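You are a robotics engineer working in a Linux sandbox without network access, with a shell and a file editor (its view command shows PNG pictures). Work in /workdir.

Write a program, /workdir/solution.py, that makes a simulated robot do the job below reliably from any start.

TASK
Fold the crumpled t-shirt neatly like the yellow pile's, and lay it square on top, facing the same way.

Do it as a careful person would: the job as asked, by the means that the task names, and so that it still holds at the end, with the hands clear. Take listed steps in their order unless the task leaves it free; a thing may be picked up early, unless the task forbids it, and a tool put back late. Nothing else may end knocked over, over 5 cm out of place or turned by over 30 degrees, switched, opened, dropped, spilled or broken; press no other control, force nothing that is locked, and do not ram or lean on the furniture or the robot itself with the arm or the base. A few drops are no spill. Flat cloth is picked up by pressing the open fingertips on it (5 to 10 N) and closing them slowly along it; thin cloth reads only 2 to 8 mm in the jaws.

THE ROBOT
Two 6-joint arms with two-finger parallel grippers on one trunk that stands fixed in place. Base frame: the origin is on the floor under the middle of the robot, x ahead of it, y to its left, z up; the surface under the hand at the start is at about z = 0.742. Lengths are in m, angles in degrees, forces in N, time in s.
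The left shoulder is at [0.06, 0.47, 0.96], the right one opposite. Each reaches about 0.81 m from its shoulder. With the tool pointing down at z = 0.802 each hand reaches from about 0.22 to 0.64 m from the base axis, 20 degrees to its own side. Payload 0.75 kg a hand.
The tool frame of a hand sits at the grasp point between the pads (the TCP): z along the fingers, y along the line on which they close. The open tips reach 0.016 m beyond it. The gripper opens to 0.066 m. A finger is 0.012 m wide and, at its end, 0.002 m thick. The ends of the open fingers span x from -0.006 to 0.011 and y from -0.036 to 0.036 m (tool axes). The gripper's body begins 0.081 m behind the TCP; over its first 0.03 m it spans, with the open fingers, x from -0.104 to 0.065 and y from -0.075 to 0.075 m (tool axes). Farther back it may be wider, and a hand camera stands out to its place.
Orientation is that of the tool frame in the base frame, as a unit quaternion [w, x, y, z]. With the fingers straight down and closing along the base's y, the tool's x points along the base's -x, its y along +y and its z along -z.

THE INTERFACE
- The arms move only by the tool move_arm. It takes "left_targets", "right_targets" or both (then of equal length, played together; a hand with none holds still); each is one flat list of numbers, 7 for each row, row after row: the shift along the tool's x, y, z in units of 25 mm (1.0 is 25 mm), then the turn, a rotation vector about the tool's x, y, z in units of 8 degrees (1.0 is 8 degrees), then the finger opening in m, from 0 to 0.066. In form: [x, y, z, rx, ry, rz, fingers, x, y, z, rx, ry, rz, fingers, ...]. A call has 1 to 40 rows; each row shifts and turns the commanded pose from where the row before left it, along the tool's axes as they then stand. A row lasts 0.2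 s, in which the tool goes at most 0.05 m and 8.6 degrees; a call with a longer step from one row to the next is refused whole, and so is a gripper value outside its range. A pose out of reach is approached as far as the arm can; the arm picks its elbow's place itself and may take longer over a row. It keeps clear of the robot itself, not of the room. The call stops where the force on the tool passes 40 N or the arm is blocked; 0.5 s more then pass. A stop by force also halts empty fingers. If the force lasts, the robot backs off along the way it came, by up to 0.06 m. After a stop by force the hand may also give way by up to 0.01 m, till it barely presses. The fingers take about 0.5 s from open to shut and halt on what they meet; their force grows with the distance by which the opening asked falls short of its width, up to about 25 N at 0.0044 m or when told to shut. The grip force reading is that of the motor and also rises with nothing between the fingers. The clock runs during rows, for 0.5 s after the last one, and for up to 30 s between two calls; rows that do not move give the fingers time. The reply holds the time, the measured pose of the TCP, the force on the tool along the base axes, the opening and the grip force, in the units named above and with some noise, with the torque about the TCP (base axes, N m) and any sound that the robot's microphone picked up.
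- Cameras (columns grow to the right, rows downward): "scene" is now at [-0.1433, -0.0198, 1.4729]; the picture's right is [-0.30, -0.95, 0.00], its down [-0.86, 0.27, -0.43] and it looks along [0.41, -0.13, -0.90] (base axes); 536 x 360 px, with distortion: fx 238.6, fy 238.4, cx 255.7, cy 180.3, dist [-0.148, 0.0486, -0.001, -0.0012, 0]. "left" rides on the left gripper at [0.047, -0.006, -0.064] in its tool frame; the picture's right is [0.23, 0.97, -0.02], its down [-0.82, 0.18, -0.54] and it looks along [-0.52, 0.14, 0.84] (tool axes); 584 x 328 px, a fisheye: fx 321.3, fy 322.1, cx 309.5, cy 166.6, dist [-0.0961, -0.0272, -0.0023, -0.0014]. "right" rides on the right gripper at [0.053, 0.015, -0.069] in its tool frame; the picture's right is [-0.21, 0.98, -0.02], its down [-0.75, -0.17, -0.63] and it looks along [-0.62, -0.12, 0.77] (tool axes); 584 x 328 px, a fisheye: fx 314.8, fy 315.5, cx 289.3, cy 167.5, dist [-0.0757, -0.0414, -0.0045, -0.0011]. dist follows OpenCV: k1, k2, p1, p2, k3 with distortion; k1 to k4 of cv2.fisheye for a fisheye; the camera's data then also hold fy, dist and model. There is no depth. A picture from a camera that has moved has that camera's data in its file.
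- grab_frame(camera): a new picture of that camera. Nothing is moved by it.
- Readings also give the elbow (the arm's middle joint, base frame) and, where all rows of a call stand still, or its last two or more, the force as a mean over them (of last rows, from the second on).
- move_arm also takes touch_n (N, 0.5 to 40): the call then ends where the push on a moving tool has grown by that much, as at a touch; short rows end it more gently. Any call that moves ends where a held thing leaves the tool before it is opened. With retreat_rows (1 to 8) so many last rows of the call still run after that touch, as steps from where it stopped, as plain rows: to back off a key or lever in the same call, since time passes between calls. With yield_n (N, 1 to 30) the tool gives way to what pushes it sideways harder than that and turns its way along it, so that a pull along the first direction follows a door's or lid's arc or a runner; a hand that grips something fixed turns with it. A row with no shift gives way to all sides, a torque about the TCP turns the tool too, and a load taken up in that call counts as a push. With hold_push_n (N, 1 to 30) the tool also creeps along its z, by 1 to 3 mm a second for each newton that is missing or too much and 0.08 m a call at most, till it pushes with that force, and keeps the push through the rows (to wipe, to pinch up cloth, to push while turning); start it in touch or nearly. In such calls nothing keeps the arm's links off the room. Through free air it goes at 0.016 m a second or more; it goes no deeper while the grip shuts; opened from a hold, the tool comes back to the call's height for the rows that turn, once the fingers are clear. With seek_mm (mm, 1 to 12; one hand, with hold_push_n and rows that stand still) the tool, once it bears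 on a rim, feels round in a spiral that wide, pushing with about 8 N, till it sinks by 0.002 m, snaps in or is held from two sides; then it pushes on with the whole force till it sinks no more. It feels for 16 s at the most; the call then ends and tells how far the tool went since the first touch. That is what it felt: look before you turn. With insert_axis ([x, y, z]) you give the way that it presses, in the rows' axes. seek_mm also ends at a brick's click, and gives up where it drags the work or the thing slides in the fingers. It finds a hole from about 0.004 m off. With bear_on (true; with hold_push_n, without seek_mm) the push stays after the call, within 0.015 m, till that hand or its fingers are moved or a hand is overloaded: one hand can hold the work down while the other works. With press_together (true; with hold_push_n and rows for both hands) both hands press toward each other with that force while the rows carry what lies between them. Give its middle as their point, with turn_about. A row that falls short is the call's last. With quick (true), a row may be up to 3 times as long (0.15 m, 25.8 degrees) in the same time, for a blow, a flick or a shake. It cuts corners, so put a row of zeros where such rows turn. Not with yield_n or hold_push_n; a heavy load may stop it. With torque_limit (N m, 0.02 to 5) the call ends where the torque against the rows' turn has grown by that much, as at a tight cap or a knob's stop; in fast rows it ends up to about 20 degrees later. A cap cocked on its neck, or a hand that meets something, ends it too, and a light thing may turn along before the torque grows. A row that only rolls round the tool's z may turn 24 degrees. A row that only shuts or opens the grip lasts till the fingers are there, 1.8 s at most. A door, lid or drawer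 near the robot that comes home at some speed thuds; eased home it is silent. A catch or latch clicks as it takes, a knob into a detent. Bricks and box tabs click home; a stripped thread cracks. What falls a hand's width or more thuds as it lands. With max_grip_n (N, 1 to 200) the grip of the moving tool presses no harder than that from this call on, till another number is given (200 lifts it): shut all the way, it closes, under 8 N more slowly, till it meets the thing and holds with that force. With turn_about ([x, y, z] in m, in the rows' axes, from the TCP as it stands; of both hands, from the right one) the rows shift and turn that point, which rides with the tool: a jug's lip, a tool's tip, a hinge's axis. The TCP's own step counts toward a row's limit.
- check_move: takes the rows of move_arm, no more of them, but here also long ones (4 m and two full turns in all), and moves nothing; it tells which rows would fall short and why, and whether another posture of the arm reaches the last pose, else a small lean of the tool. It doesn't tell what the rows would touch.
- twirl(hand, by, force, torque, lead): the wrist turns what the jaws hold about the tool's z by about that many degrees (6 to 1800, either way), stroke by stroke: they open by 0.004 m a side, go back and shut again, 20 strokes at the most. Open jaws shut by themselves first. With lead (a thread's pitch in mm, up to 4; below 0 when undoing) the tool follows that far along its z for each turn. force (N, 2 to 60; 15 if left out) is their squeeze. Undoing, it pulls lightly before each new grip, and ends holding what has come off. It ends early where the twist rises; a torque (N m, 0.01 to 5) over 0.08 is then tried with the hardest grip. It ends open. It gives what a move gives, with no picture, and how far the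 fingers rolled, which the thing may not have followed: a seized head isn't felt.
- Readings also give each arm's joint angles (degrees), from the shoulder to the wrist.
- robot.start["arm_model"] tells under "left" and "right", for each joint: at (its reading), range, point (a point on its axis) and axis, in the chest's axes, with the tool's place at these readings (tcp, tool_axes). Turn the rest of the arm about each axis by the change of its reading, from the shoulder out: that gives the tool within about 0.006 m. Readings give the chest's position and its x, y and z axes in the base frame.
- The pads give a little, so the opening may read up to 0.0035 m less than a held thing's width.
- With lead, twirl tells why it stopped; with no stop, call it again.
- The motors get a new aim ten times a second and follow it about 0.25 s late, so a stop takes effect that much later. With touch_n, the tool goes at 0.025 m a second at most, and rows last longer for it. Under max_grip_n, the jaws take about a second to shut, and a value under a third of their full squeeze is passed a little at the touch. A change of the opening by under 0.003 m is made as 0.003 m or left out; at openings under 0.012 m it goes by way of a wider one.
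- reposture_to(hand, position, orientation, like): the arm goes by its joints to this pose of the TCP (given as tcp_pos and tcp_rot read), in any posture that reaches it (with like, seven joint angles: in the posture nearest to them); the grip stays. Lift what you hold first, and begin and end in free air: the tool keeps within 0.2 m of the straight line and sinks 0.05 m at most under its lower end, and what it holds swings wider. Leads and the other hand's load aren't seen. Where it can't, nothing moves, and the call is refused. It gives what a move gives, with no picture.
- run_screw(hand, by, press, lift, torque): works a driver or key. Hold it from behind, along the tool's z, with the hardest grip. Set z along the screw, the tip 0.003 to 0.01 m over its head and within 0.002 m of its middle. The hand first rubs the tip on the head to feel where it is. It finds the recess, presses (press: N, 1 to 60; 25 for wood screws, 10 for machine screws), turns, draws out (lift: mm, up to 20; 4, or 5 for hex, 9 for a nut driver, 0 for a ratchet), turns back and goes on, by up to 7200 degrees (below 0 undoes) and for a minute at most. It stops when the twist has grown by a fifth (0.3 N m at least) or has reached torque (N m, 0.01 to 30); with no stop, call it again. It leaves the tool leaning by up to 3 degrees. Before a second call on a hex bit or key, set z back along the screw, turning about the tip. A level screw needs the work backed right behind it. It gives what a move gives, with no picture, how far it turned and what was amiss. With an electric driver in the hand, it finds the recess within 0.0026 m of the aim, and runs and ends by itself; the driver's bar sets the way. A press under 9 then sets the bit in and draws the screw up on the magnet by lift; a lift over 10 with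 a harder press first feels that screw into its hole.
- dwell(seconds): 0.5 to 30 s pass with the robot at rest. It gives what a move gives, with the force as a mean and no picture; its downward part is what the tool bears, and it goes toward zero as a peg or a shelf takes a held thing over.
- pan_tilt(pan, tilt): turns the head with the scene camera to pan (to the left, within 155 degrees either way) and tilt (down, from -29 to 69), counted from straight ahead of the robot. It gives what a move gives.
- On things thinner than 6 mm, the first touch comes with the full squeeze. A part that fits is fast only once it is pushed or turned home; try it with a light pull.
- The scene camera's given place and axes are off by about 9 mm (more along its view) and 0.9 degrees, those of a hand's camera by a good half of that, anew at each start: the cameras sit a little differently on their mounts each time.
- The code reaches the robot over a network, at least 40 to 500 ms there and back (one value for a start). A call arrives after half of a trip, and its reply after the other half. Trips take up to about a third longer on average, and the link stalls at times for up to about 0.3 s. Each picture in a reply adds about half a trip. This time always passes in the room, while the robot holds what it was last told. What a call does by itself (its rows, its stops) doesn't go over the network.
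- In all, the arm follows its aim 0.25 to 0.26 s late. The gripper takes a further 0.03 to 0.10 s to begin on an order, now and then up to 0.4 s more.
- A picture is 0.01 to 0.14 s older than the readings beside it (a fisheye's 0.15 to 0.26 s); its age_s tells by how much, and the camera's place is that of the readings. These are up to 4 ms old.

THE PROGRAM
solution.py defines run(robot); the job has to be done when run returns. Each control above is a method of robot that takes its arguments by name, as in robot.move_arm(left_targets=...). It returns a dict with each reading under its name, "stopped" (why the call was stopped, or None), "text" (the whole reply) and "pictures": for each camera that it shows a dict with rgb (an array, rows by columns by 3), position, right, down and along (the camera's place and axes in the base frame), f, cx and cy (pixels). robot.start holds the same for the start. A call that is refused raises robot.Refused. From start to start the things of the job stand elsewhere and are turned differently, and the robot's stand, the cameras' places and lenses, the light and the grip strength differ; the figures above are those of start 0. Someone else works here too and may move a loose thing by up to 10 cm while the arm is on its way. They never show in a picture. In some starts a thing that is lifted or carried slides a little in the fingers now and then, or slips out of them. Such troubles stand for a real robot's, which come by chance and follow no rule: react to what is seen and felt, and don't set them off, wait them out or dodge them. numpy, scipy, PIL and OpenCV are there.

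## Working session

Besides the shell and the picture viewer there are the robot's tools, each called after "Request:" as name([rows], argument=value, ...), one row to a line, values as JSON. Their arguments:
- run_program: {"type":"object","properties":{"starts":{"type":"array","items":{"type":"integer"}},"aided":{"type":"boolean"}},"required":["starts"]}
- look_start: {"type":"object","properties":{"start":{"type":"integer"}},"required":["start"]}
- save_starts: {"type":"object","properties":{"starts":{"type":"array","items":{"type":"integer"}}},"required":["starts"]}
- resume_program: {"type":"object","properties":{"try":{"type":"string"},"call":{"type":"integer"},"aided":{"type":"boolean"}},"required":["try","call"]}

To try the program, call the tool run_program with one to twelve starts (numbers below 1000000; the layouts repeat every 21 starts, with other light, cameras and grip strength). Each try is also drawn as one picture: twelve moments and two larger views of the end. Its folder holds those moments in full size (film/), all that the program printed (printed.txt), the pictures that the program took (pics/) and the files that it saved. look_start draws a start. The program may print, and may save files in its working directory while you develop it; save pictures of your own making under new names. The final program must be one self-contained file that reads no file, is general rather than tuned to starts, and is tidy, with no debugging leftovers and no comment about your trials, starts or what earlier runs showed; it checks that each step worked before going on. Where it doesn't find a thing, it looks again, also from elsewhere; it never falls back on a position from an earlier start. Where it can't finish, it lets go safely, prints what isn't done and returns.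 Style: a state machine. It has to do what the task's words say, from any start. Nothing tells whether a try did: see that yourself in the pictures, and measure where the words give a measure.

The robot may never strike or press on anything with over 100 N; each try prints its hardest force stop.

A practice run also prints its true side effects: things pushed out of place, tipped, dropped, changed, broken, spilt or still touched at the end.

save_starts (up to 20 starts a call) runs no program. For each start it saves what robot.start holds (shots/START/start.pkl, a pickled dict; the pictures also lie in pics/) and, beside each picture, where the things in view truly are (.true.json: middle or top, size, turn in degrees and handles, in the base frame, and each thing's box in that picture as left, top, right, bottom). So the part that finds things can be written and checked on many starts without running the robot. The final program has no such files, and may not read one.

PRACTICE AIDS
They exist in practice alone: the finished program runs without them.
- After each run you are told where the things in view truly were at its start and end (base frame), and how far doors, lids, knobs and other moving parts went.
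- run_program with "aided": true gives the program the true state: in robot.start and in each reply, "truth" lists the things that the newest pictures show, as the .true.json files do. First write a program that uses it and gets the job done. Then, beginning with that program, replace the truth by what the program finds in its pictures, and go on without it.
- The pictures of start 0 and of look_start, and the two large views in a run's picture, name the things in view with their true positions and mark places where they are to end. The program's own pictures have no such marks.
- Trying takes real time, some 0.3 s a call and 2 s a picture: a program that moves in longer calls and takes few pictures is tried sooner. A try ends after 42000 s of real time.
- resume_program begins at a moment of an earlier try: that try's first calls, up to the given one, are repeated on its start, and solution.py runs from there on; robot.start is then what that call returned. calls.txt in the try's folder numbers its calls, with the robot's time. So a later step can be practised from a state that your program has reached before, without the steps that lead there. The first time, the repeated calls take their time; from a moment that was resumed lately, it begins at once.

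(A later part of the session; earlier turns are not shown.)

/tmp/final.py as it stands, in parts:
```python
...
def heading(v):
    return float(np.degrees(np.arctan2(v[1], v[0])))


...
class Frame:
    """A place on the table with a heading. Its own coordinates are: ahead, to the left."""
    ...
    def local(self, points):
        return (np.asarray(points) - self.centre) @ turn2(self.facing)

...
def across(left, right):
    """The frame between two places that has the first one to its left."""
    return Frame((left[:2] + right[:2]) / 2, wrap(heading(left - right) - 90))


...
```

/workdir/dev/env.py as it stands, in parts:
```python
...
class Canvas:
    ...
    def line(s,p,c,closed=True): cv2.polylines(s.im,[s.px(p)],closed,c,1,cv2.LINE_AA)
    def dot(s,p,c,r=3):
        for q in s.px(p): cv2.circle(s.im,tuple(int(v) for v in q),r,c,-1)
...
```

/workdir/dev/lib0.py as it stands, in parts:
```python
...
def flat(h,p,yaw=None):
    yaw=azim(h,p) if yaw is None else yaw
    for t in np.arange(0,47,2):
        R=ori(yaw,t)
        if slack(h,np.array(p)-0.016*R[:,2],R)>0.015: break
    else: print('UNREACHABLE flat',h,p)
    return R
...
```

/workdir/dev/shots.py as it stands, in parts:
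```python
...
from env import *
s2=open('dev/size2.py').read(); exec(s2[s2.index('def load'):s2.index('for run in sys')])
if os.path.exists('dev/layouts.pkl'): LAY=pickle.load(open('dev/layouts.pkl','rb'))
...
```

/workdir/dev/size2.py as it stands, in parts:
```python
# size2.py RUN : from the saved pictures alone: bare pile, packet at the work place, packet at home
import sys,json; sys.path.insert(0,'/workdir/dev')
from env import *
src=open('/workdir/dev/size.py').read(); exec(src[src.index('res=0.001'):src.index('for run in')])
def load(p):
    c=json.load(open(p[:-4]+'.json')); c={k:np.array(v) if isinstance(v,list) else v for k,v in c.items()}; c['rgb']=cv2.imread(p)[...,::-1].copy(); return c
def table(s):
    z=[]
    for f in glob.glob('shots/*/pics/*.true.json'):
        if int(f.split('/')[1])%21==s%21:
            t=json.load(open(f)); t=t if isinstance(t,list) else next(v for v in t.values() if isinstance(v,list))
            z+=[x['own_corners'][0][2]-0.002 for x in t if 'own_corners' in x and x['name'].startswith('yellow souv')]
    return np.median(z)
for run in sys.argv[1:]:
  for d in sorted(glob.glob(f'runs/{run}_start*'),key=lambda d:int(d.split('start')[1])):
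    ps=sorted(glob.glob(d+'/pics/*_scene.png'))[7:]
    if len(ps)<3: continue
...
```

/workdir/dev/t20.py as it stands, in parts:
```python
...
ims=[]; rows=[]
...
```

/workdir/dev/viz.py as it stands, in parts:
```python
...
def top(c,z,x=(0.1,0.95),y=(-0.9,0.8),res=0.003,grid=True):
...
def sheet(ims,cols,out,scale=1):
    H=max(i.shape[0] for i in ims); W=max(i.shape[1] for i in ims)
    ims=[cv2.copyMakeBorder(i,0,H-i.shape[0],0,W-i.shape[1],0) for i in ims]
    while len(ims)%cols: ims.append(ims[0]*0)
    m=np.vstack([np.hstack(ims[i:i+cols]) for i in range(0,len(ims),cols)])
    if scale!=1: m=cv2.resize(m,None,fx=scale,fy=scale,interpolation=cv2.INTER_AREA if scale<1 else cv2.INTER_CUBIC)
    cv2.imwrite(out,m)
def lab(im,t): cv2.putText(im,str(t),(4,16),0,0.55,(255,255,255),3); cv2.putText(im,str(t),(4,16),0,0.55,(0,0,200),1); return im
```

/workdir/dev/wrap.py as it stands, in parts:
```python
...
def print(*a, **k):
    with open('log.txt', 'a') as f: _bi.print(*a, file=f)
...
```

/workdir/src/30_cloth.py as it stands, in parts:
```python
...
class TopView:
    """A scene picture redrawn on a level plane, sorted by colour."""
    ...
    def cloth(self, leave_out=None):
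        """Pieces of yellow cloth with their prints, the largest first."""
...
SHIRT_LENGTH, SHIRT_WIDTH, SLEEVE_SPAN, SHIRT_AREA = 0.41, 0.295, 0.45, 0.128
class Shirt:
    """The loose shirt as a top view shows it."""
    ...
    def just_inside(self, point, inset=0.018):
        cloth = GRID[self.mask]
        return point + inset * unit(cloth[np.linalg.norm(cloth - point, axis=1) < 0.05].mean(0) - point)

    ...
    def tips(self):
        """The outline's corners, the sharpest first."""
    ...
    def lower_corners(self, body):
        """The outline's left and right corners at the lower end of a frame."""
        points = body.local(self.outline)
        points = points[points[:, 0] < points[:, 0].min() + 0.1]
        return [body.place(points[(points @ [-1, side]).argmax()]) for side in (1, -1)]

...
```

View /workdir/m1.png

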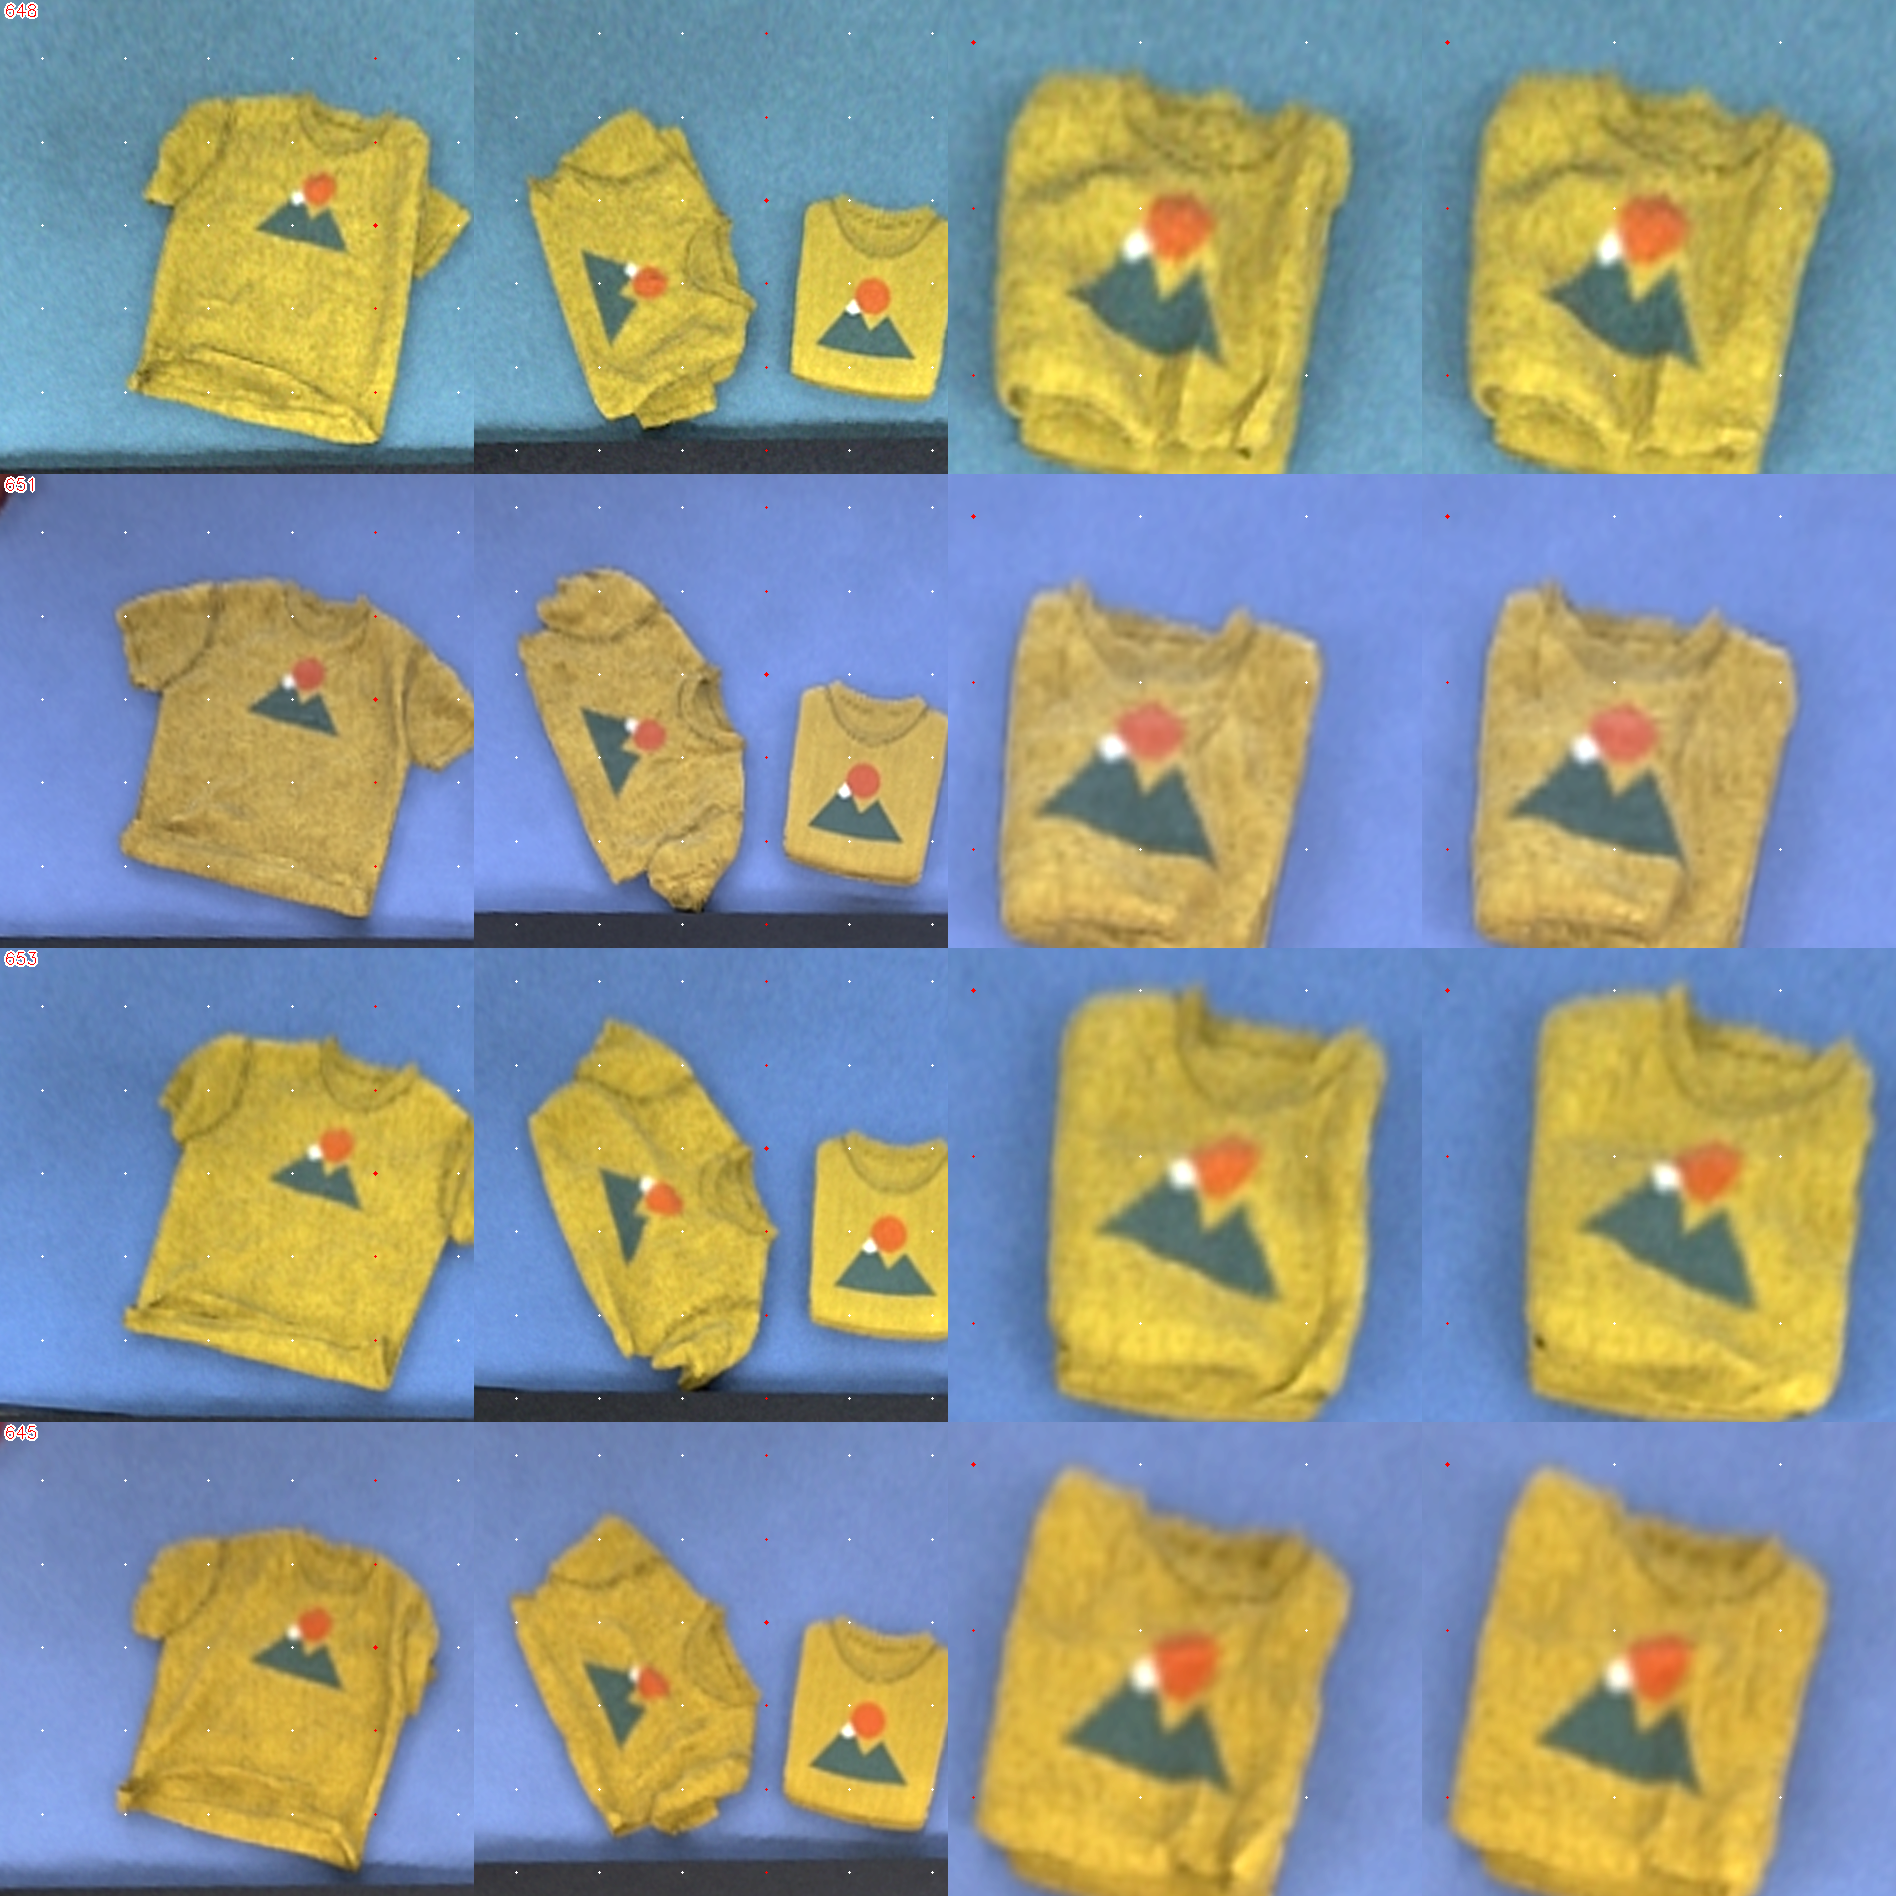

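View /workdir/runs/074_start648/film.png

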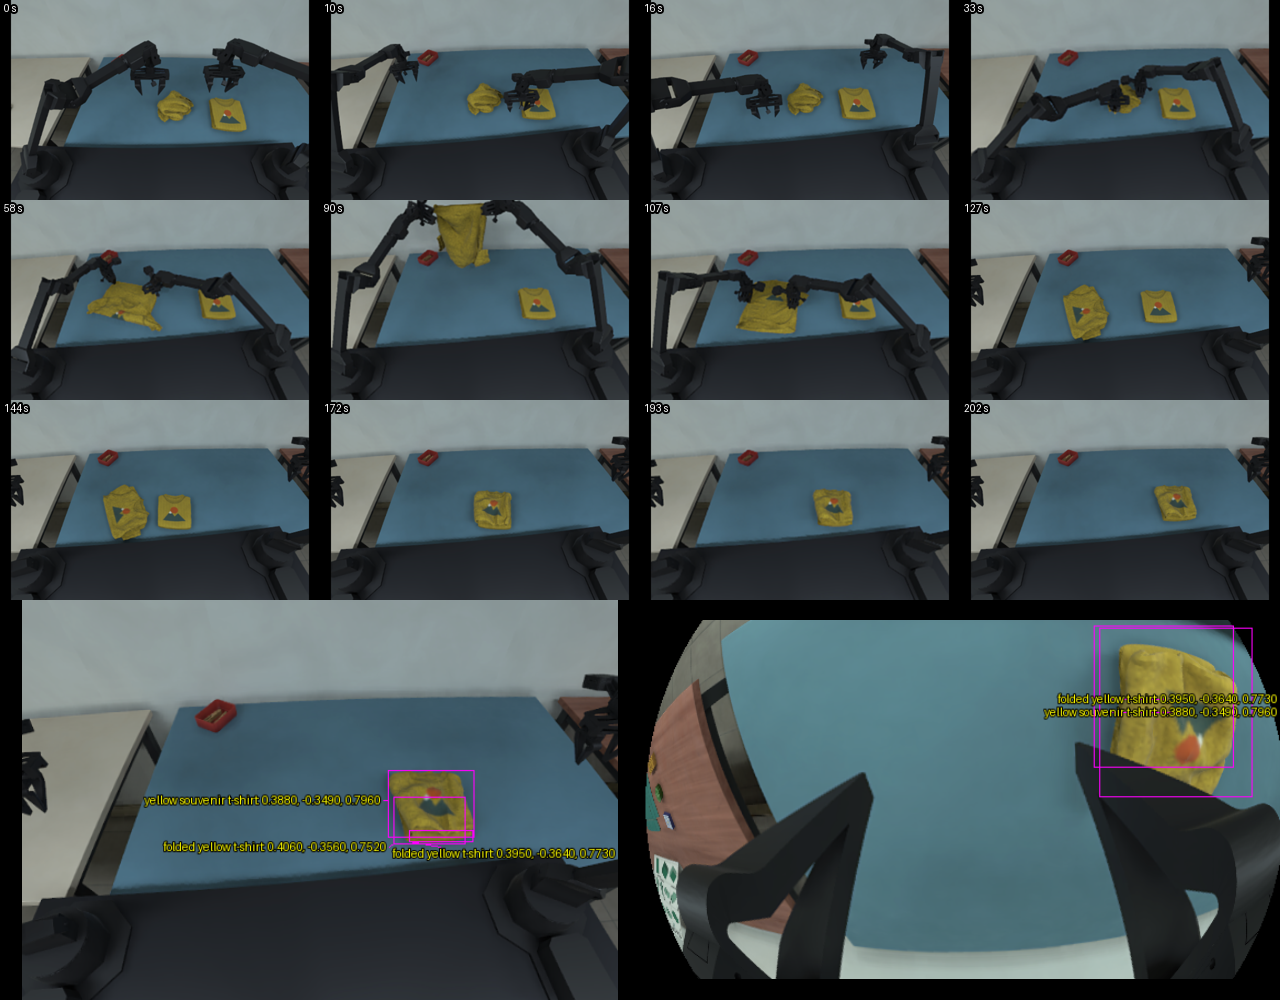

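```bash
cd /workdir && cat dev/env.py | head -40; cat > dev/flat.py <<'EOF'
# flat.py RUN.. : every picture with the shirt flat and print up: span to the left and right of the sun
import sys,json; sys.path.insert(0,'/workdir/dev')
from env import *
s2=open('dev/size2.py').read(); exec(s2[s2.index('def load'):s2.index('for run in sys')])
out=[]
for run in sys.argv[1:]:
  for d in sorted(glob.glob(f'runs/{run}_start*'),key=lambda d:int(d.split('start')[1])):
    s=int(d.split('start')[1]); ps=sorted(glob.glob(d+'/pics/*_scene.png'))[8:]; zt=table(s); line=[]
    if s==5150: continue
    for p in ps[:10]:
        c=load(p)
        try: V=TopView(c,zt+0.006); pc=V.cloth()
        except Lost: continue
        if len(pc)<2: continue
        S=Shirt(V,pc[0])
        if S.sun and S.area>0.8*SHIRT_AREA and abs(S.sun.facing)<50:
            v=S.sun.local(S.outline)[:,1]; line.append(f'{p[-13:-10]} A{S.area/SHIRT_AREA:.2f} L{v.max()*1e3:.0f} R{-v.min()*1e3:.0f}'); out.append((d[5:],p,zt,v.max(),-v.min(),S.area/SHIRT_AREA))
        elif line and S.area<0.75*SHIRT_AREA: break
    print(d[5:].ljust(14),str(s%21).rjust(2),' | '.join(line))
pickle.dump(out,open('dev/flat.pkl','wb'))
EOF
python3 dev/flat.py 058 059 070 071 072 073 074 | sort -k2,2n -s
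```

```text
import sys,pickle,time; sys.path.insert(0,'/workdir/dev')
from viz import *
for _f in sorted(glob.glob('/workdir/src/*.py')): exec(compile(open(_f).read(),_f,'exec'))
np.set_printoptions(precision=3,suppress=True,linewidth=200)
class Canvas:
    def __init__(s,cam,z,x=(0.17,0.77),y=(-0.3,0.45),res=0.0025): s.x,s.y,s.res=x,y,res; s.im=top(cam,z,x,y,res)
    def px(s,p): p=np.atleast_2d(p); return np.round(np.stack([(s.y[1]-p[:,1])/s.res,(s.x[1]-p[:,0])/s.res],1)).astype(np.int32)
    def line(s,p,c,closed=True): cv2.polylines(s.im,[s.px(p)],closed,c,1,cv2.LINE_AA)
    def dot(s,p,c,r=3):
        for q in s.px(p): cv2.circle(s.im,tuple(int(v) for v in q),r,c,-1)
    def truth(s,t):
        s.dot(np.array(t['own_corners'][:2]),(255,0,0)); s.dot(np.array(t['own_corners'][2:]),(0,255,0)); s.dot(np.array(t['neck']),(255,0,255))
059_start420    0 054 A1.04 L239 R241
059_start1260   0 059 A1.06 L242 R246
070_start5040   0 058 A1.08 L238 R247
071_start630    0 057 A0.97 L237 R235
073_start5040   0 058 A1.06 L233 R243
074_start651    0 057 A0.94 L236 R228
059_start421    1 068 A1.05 L247 R237
070_start421    1 054 A1.01 L243 R224
071_start631    1 059 A0.95 L213 R220
072_start631    1 058 A0.95 L235 R219
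074_start652    1 056 A1.00 L239 R235
059_start422    2 057 A1.05 L242 R242
059_start1262   2 064 A1.02 L239 R235
070_start422    2 057 A1.03 L237 R233
070_start1262   2 064 A1.00 L222 R240
070_start5042   2 056 A0.93 L191 R223 | 071 A0.97 L179 R224
071_start632    2 062 A1.06 L243 R242
072_start632    2 061 A1.06 L247 R239
073_start2      2 061 A1.07 L246 R245
073_start23     2 054 A0.98 L185 R234 | 068 A1.08 L239 R236
073_start44     2 058 A1.03 L247 R230
073_start107    2 055 A1.04 L251 R222
073_start422    2 057 A0.98 L204 R228 | 072 A0.97 L204 R195
073_start632    2 061 A1.07 L233 R246
073_start1262   2 063 A0.99 L219 R238
074_start653    2 111 A0.98 L246 R187 | 124 A1.03 L210 R229
058_start213    3 056 A0.99 L234 R236
071_start633    3 058 A1.04 L230 R235
058_start214    4 057 A1.02 L239 R231
071_start634    4 056 A1.04 L241 R229
058_start215    5 055 A1.03 L251 R224
071_start635    5 057 A0.90 L222 R204 | 072 A0.97 L178 R238
058_start216    6 107 A0.97 L209 R236
071_start636    6 092 A0.99 L247 R232
058_start217    7 059 A0.99 L220 R217
070_start5068   7 055 A1.03 L241 R246
071_start637    7 058 A0.98 L246 R203
073_start5068   7 057 A1.00 L239 R213
058_start218    8 056 A1.01 L245 R202
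071_start638    8 058 A1.00 L239 R238
059_start429    9 059 A1.09 L248 R246
071_start639    9 054 A1.14 L254 R245
072_start639    9 054 A1.15 L247 R256
058_start220   10 058 A1.06 L225 R244
070_start5050  10 055 A1.07 L238 R245
071_start640   10 056 A1.05 L238 R237
073_start5050  10 056 A1.08 L236 R242
059_start431   11 054 A0.97 L236 R231
071_start641   11 064 A0.99 L228 R246
072_start641   11 058 A1.06 L250 R242
058_start222   12 054 A0.93 L232 R184 | 069 A0.93 L179 R202
072_start12    12 059 A1.03 L247 R189 | 074 A1.06 L205 R201
074_start642   12 056 A0.95 L238 R194
058_start223   13 
072_start13    13 055 A0.97 L239 R225
074_start643   13 058 A1.01 L235 R231
058_start224   14 054 A1.10 L245 R250
072_start14    14 054 A1.06 L239 R244
073_start14    14 054 A1.07 L246 R238
074_start644   14 055 A0.99 L237 R229
059_start435   15 056 A0.97 L233 R231
070_start5034  15 060 A1.07 L244 R244
070_start5055  15 058 A0.90 L199 R179 | 073 A0.93 L201 R183
072_start5055  15 059 A0.94 L189 R228 | 074 A0.92 L202 R156
074_start645   15 057 A0.94 L236 R184 | 072 A0.87 L206 R158
059_start436   16 055 A1.02 L242 R235
072_start16    16 056 A1.03 L241 R236
074_start646   16 058 A0.94 L204 R200 | 073 A0.93 L160 R206
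058_start227   17 055 A1.03 L241 R242
072_start17    17 056 A1.04 L244 R240
074_start647   17 057 A1.05 L241 R244
058_start228   18 057 A0.89 L245 R164 | 072 A0.91 L203 R166
059_start438   18 056 A0.99 L224 R192 | 071 A0.99 L212 R174
072_start18    18 057 A0.95 L238 R167 | 072 A1.01 L202 R226
074_start648   18 054 A0.90 L240 R166 | 068 A0.93 L194 R178
059_start439   19 054 A1.03 L248 R232
072_start19    19 054 A0.95 L241 R184
073_start19    19 057 A0.94 L240 R184 | 072 A0.94 L191 R191
074_start649   19 054 A0.95 L242 R178 | 068 A0.97 L179 R189
059_start440   20 
070_start440   20 054 A1.05 L241 R241
070_start5081  20 058 A1.06 L246 R235
074_start650   20 056 A1.02 L241 R231
```

```bash
cd /workdir && cat > dev/flat2.py <<'EOF'
import sys,json; sys.path.insert(0,'/workdir/dev')
from env import *
s2=open('dev/size2.py').read(); exec(s2[s2.index('def load'):s2.index('for run in sys')])
out=pickle.load(open('dev/flat.pkl','rb')); ims=[]; seen=set()
for d,p,zt,L,R,A in out:
    if d in seen: continue
    seen.add(d)
    if L+R>0.432: continue
    ps=sorted(glob.glob(f'runs/{d}/pics/*_scene.png')); i=ps.index(p)
    for q in ps[i-1:i+2]:
        im=top(load(q),zt,(0.19,0.75),(-0.17,0.45),0.002); ims.append(np.clip(im*(235/np.percentile(im,99)),0,255).astype(np.uint8))
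    lab(ims[-3],d)
sheet(ims[:42],6,'m1.png'); print(len(ims)//3)
EOF
python3 dev/flat2.py
```

```text
15
```

View /workdir/m1.png

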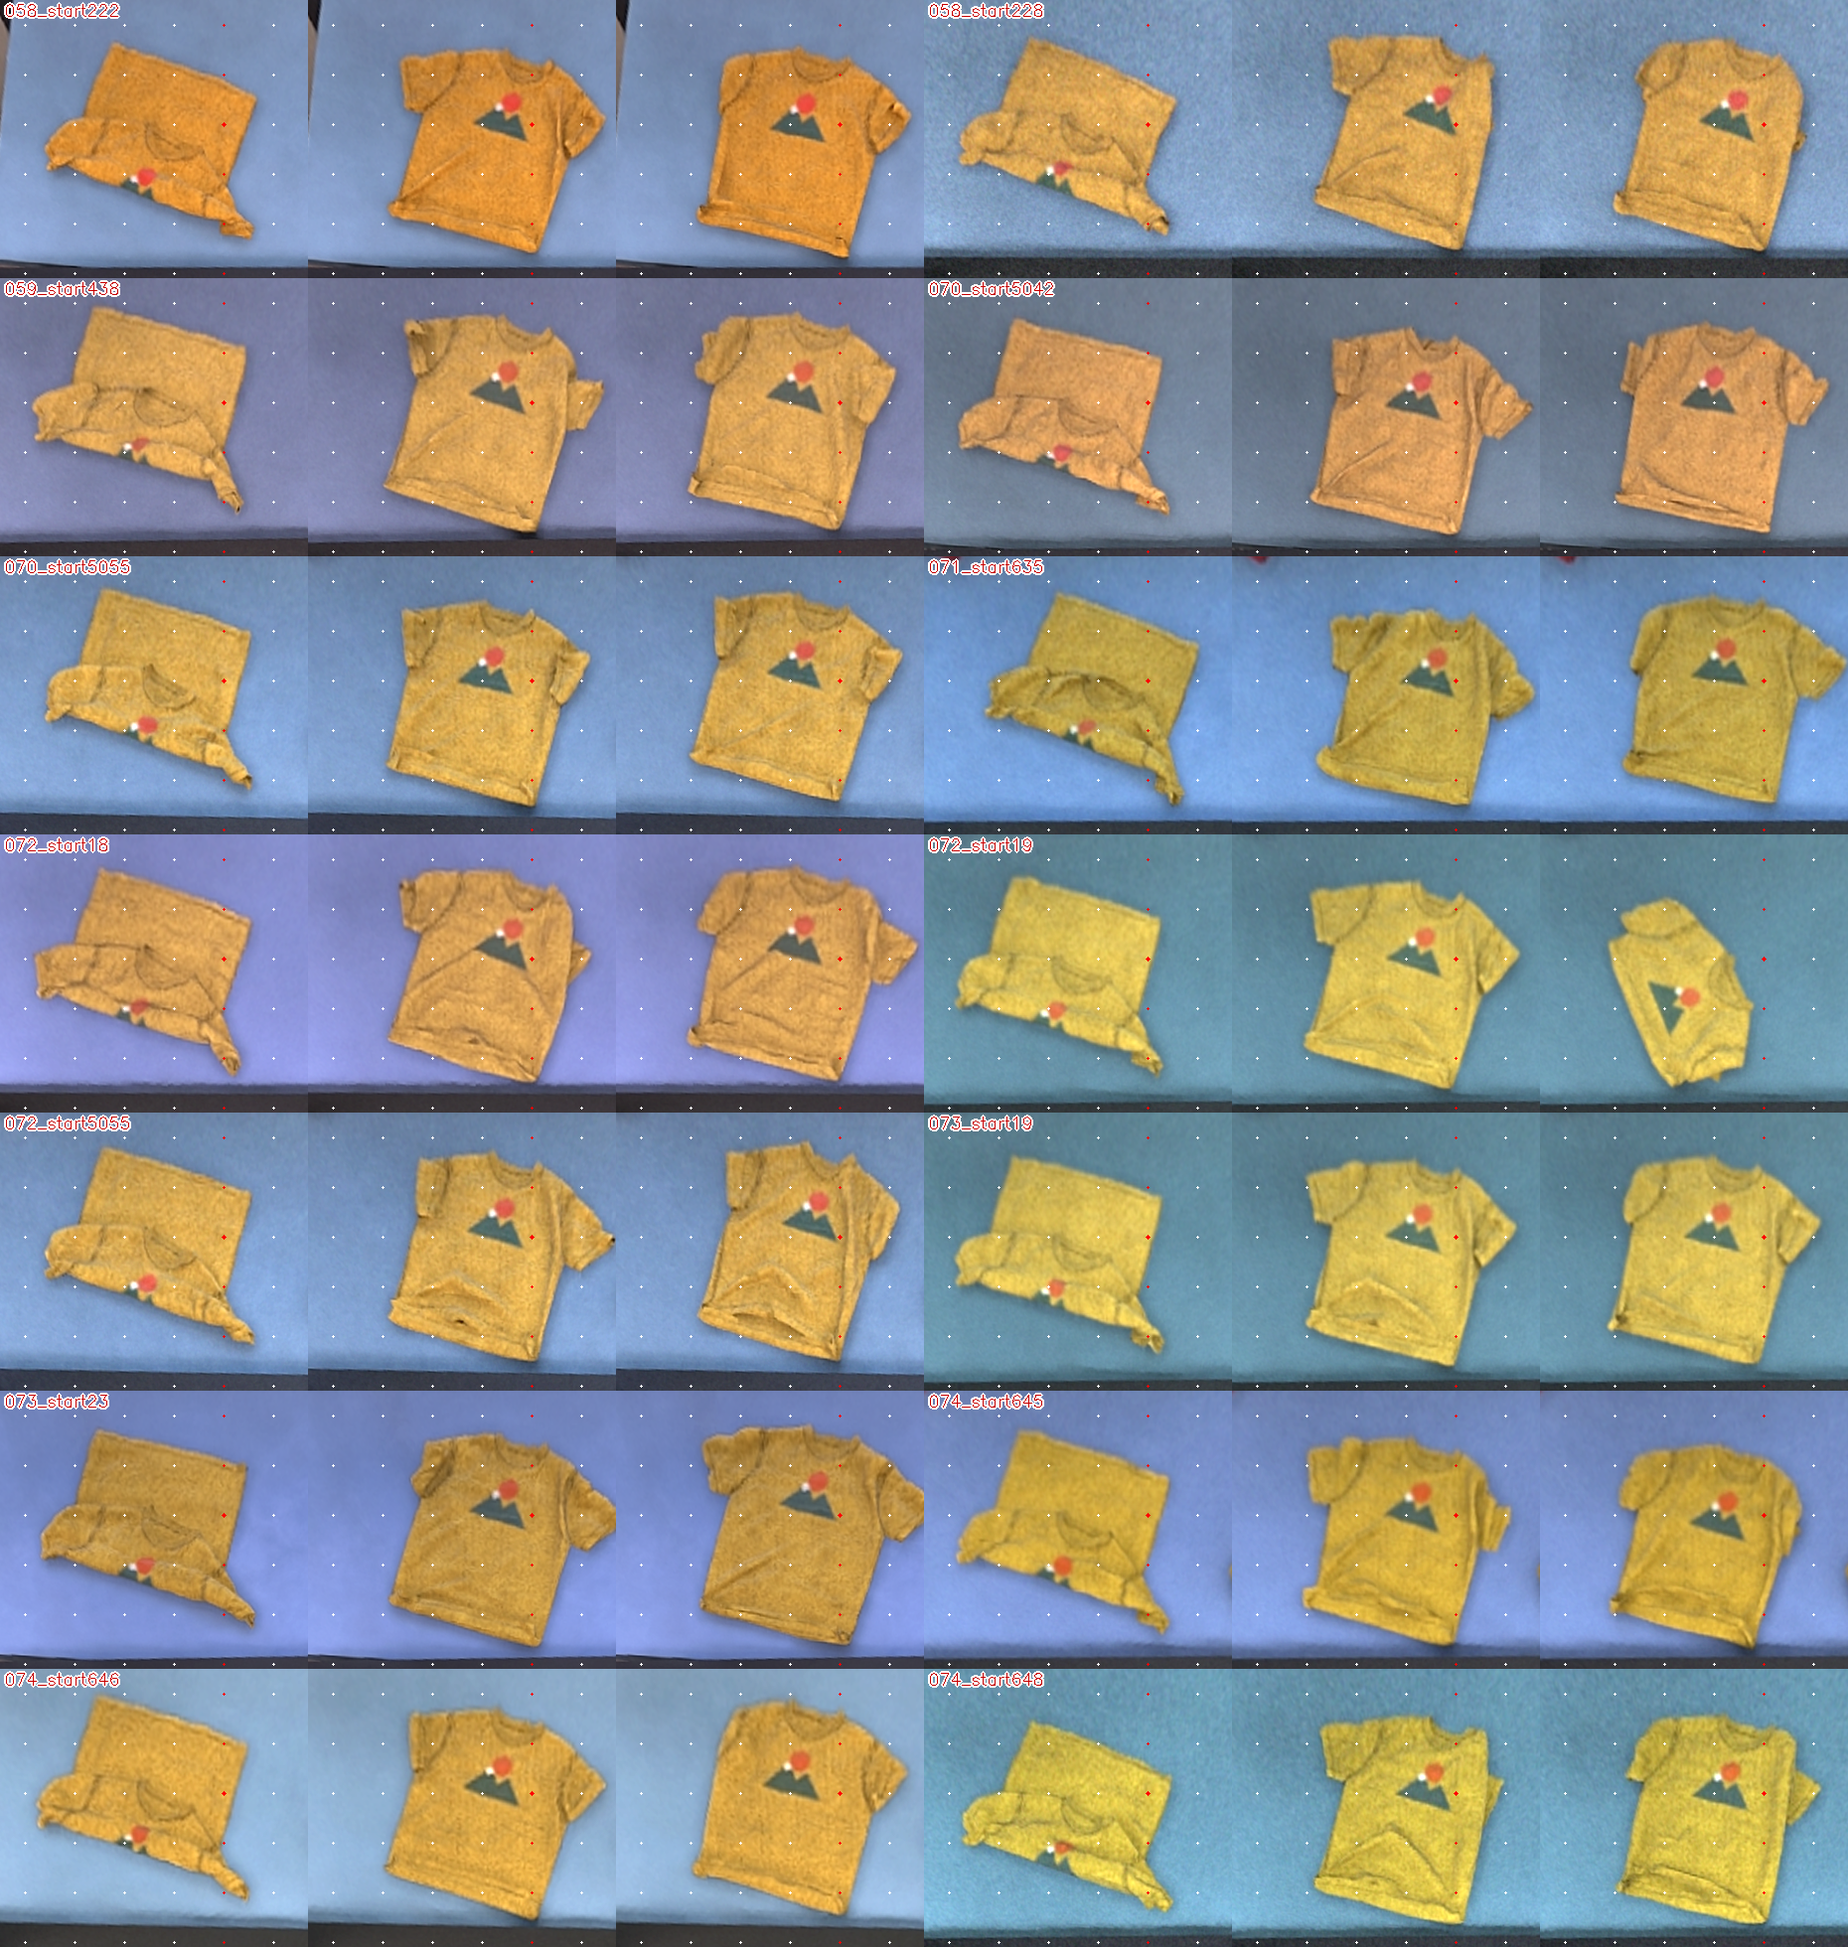

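```bash
cd /workdir && cat > dev/flat3.py <<'EOF'
import sys,json; sys.path.insert(0,'/workdir/dev')
from env import *
s2=open('dev/size2.py').read(); exec(s2[s2.index('def load'):s2.index('for run in sys')])
out=pickle.load(open('dev/flat.pkl','rb')); rows=[]; tips=[]
for d,p,zt,L,R,A in out:
    c=load(p); V=TopView(c,zt+0.006); S=Shirt(V,V.cloth()[0])
    hem=across(*S.lower_corners(S.sun)); F=Frame(S.sun.centre,heading(S.sun.centre-hem.centre))
    u,v=F.local(S.outline).T; ch=v[u>0.0]; w=np.where(u>-0.16,v,0)
    K=Canvas(c,zt,(0.19,0.75),(-0.2,0.42),0.002); K.im=np.clip(K.im*(235/np.percentile(K.im,99)),0,255).astype(np.uint8)
    K.dot(np.array([S.just_inside(S.outline[i],0.014) for i in (w.argmax(),w.argmin())]),(255,0,0)); lab(K.im,f'{d} {ch.max()*1e3:.0f} {-ch.min()*1e3:.0f}')
    rows.append((min(ch.max(),-ch.min()),K.im))
    if L+R>0.47: tips.append([u[w.argmax()],w.max(),u[w.argmin()],w.min()])
rows.sort(key=lambda r:r[0]); print([round(r[0]*1e3) for r in rows]); print(np.mean(tips,0),np.std(tips,0))
sheet([r[1] for r in rows[:24]],6,'m1.png')
EOF
python3 dev/flat3.py
```

```text
[106, 130, 135, 146, 156, 159, 162, 170, 172, 174, 175, 176, 176, 176, 177, 178, 178, 179, 183, 183, 183, 184, 184, 184, 186, 187, 189, 189, 191, 191, 192, 195, 201, 201, 202, 202, 204, 204, 208, 209, 209, 214, 214, 216, 217, 218, 220, 220, 222, 223, 224, 227, 228, 228, 230, 230, 230, 231, 231, 232, 232, 232, 232, 233, 234, 234, 234, 235, 236, 237, 237, 237, 237, 237, 238, 238, 238, 238, 238, 239, 240, 240, 240, 240, 240, 241, 241, 241, 242, 242, 242, 244, 244, 245, 245, 246, 247, 247]
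[ 0.003  0.242  0.004 -0.241] [0.008 0.005 0.007 0.007]
```

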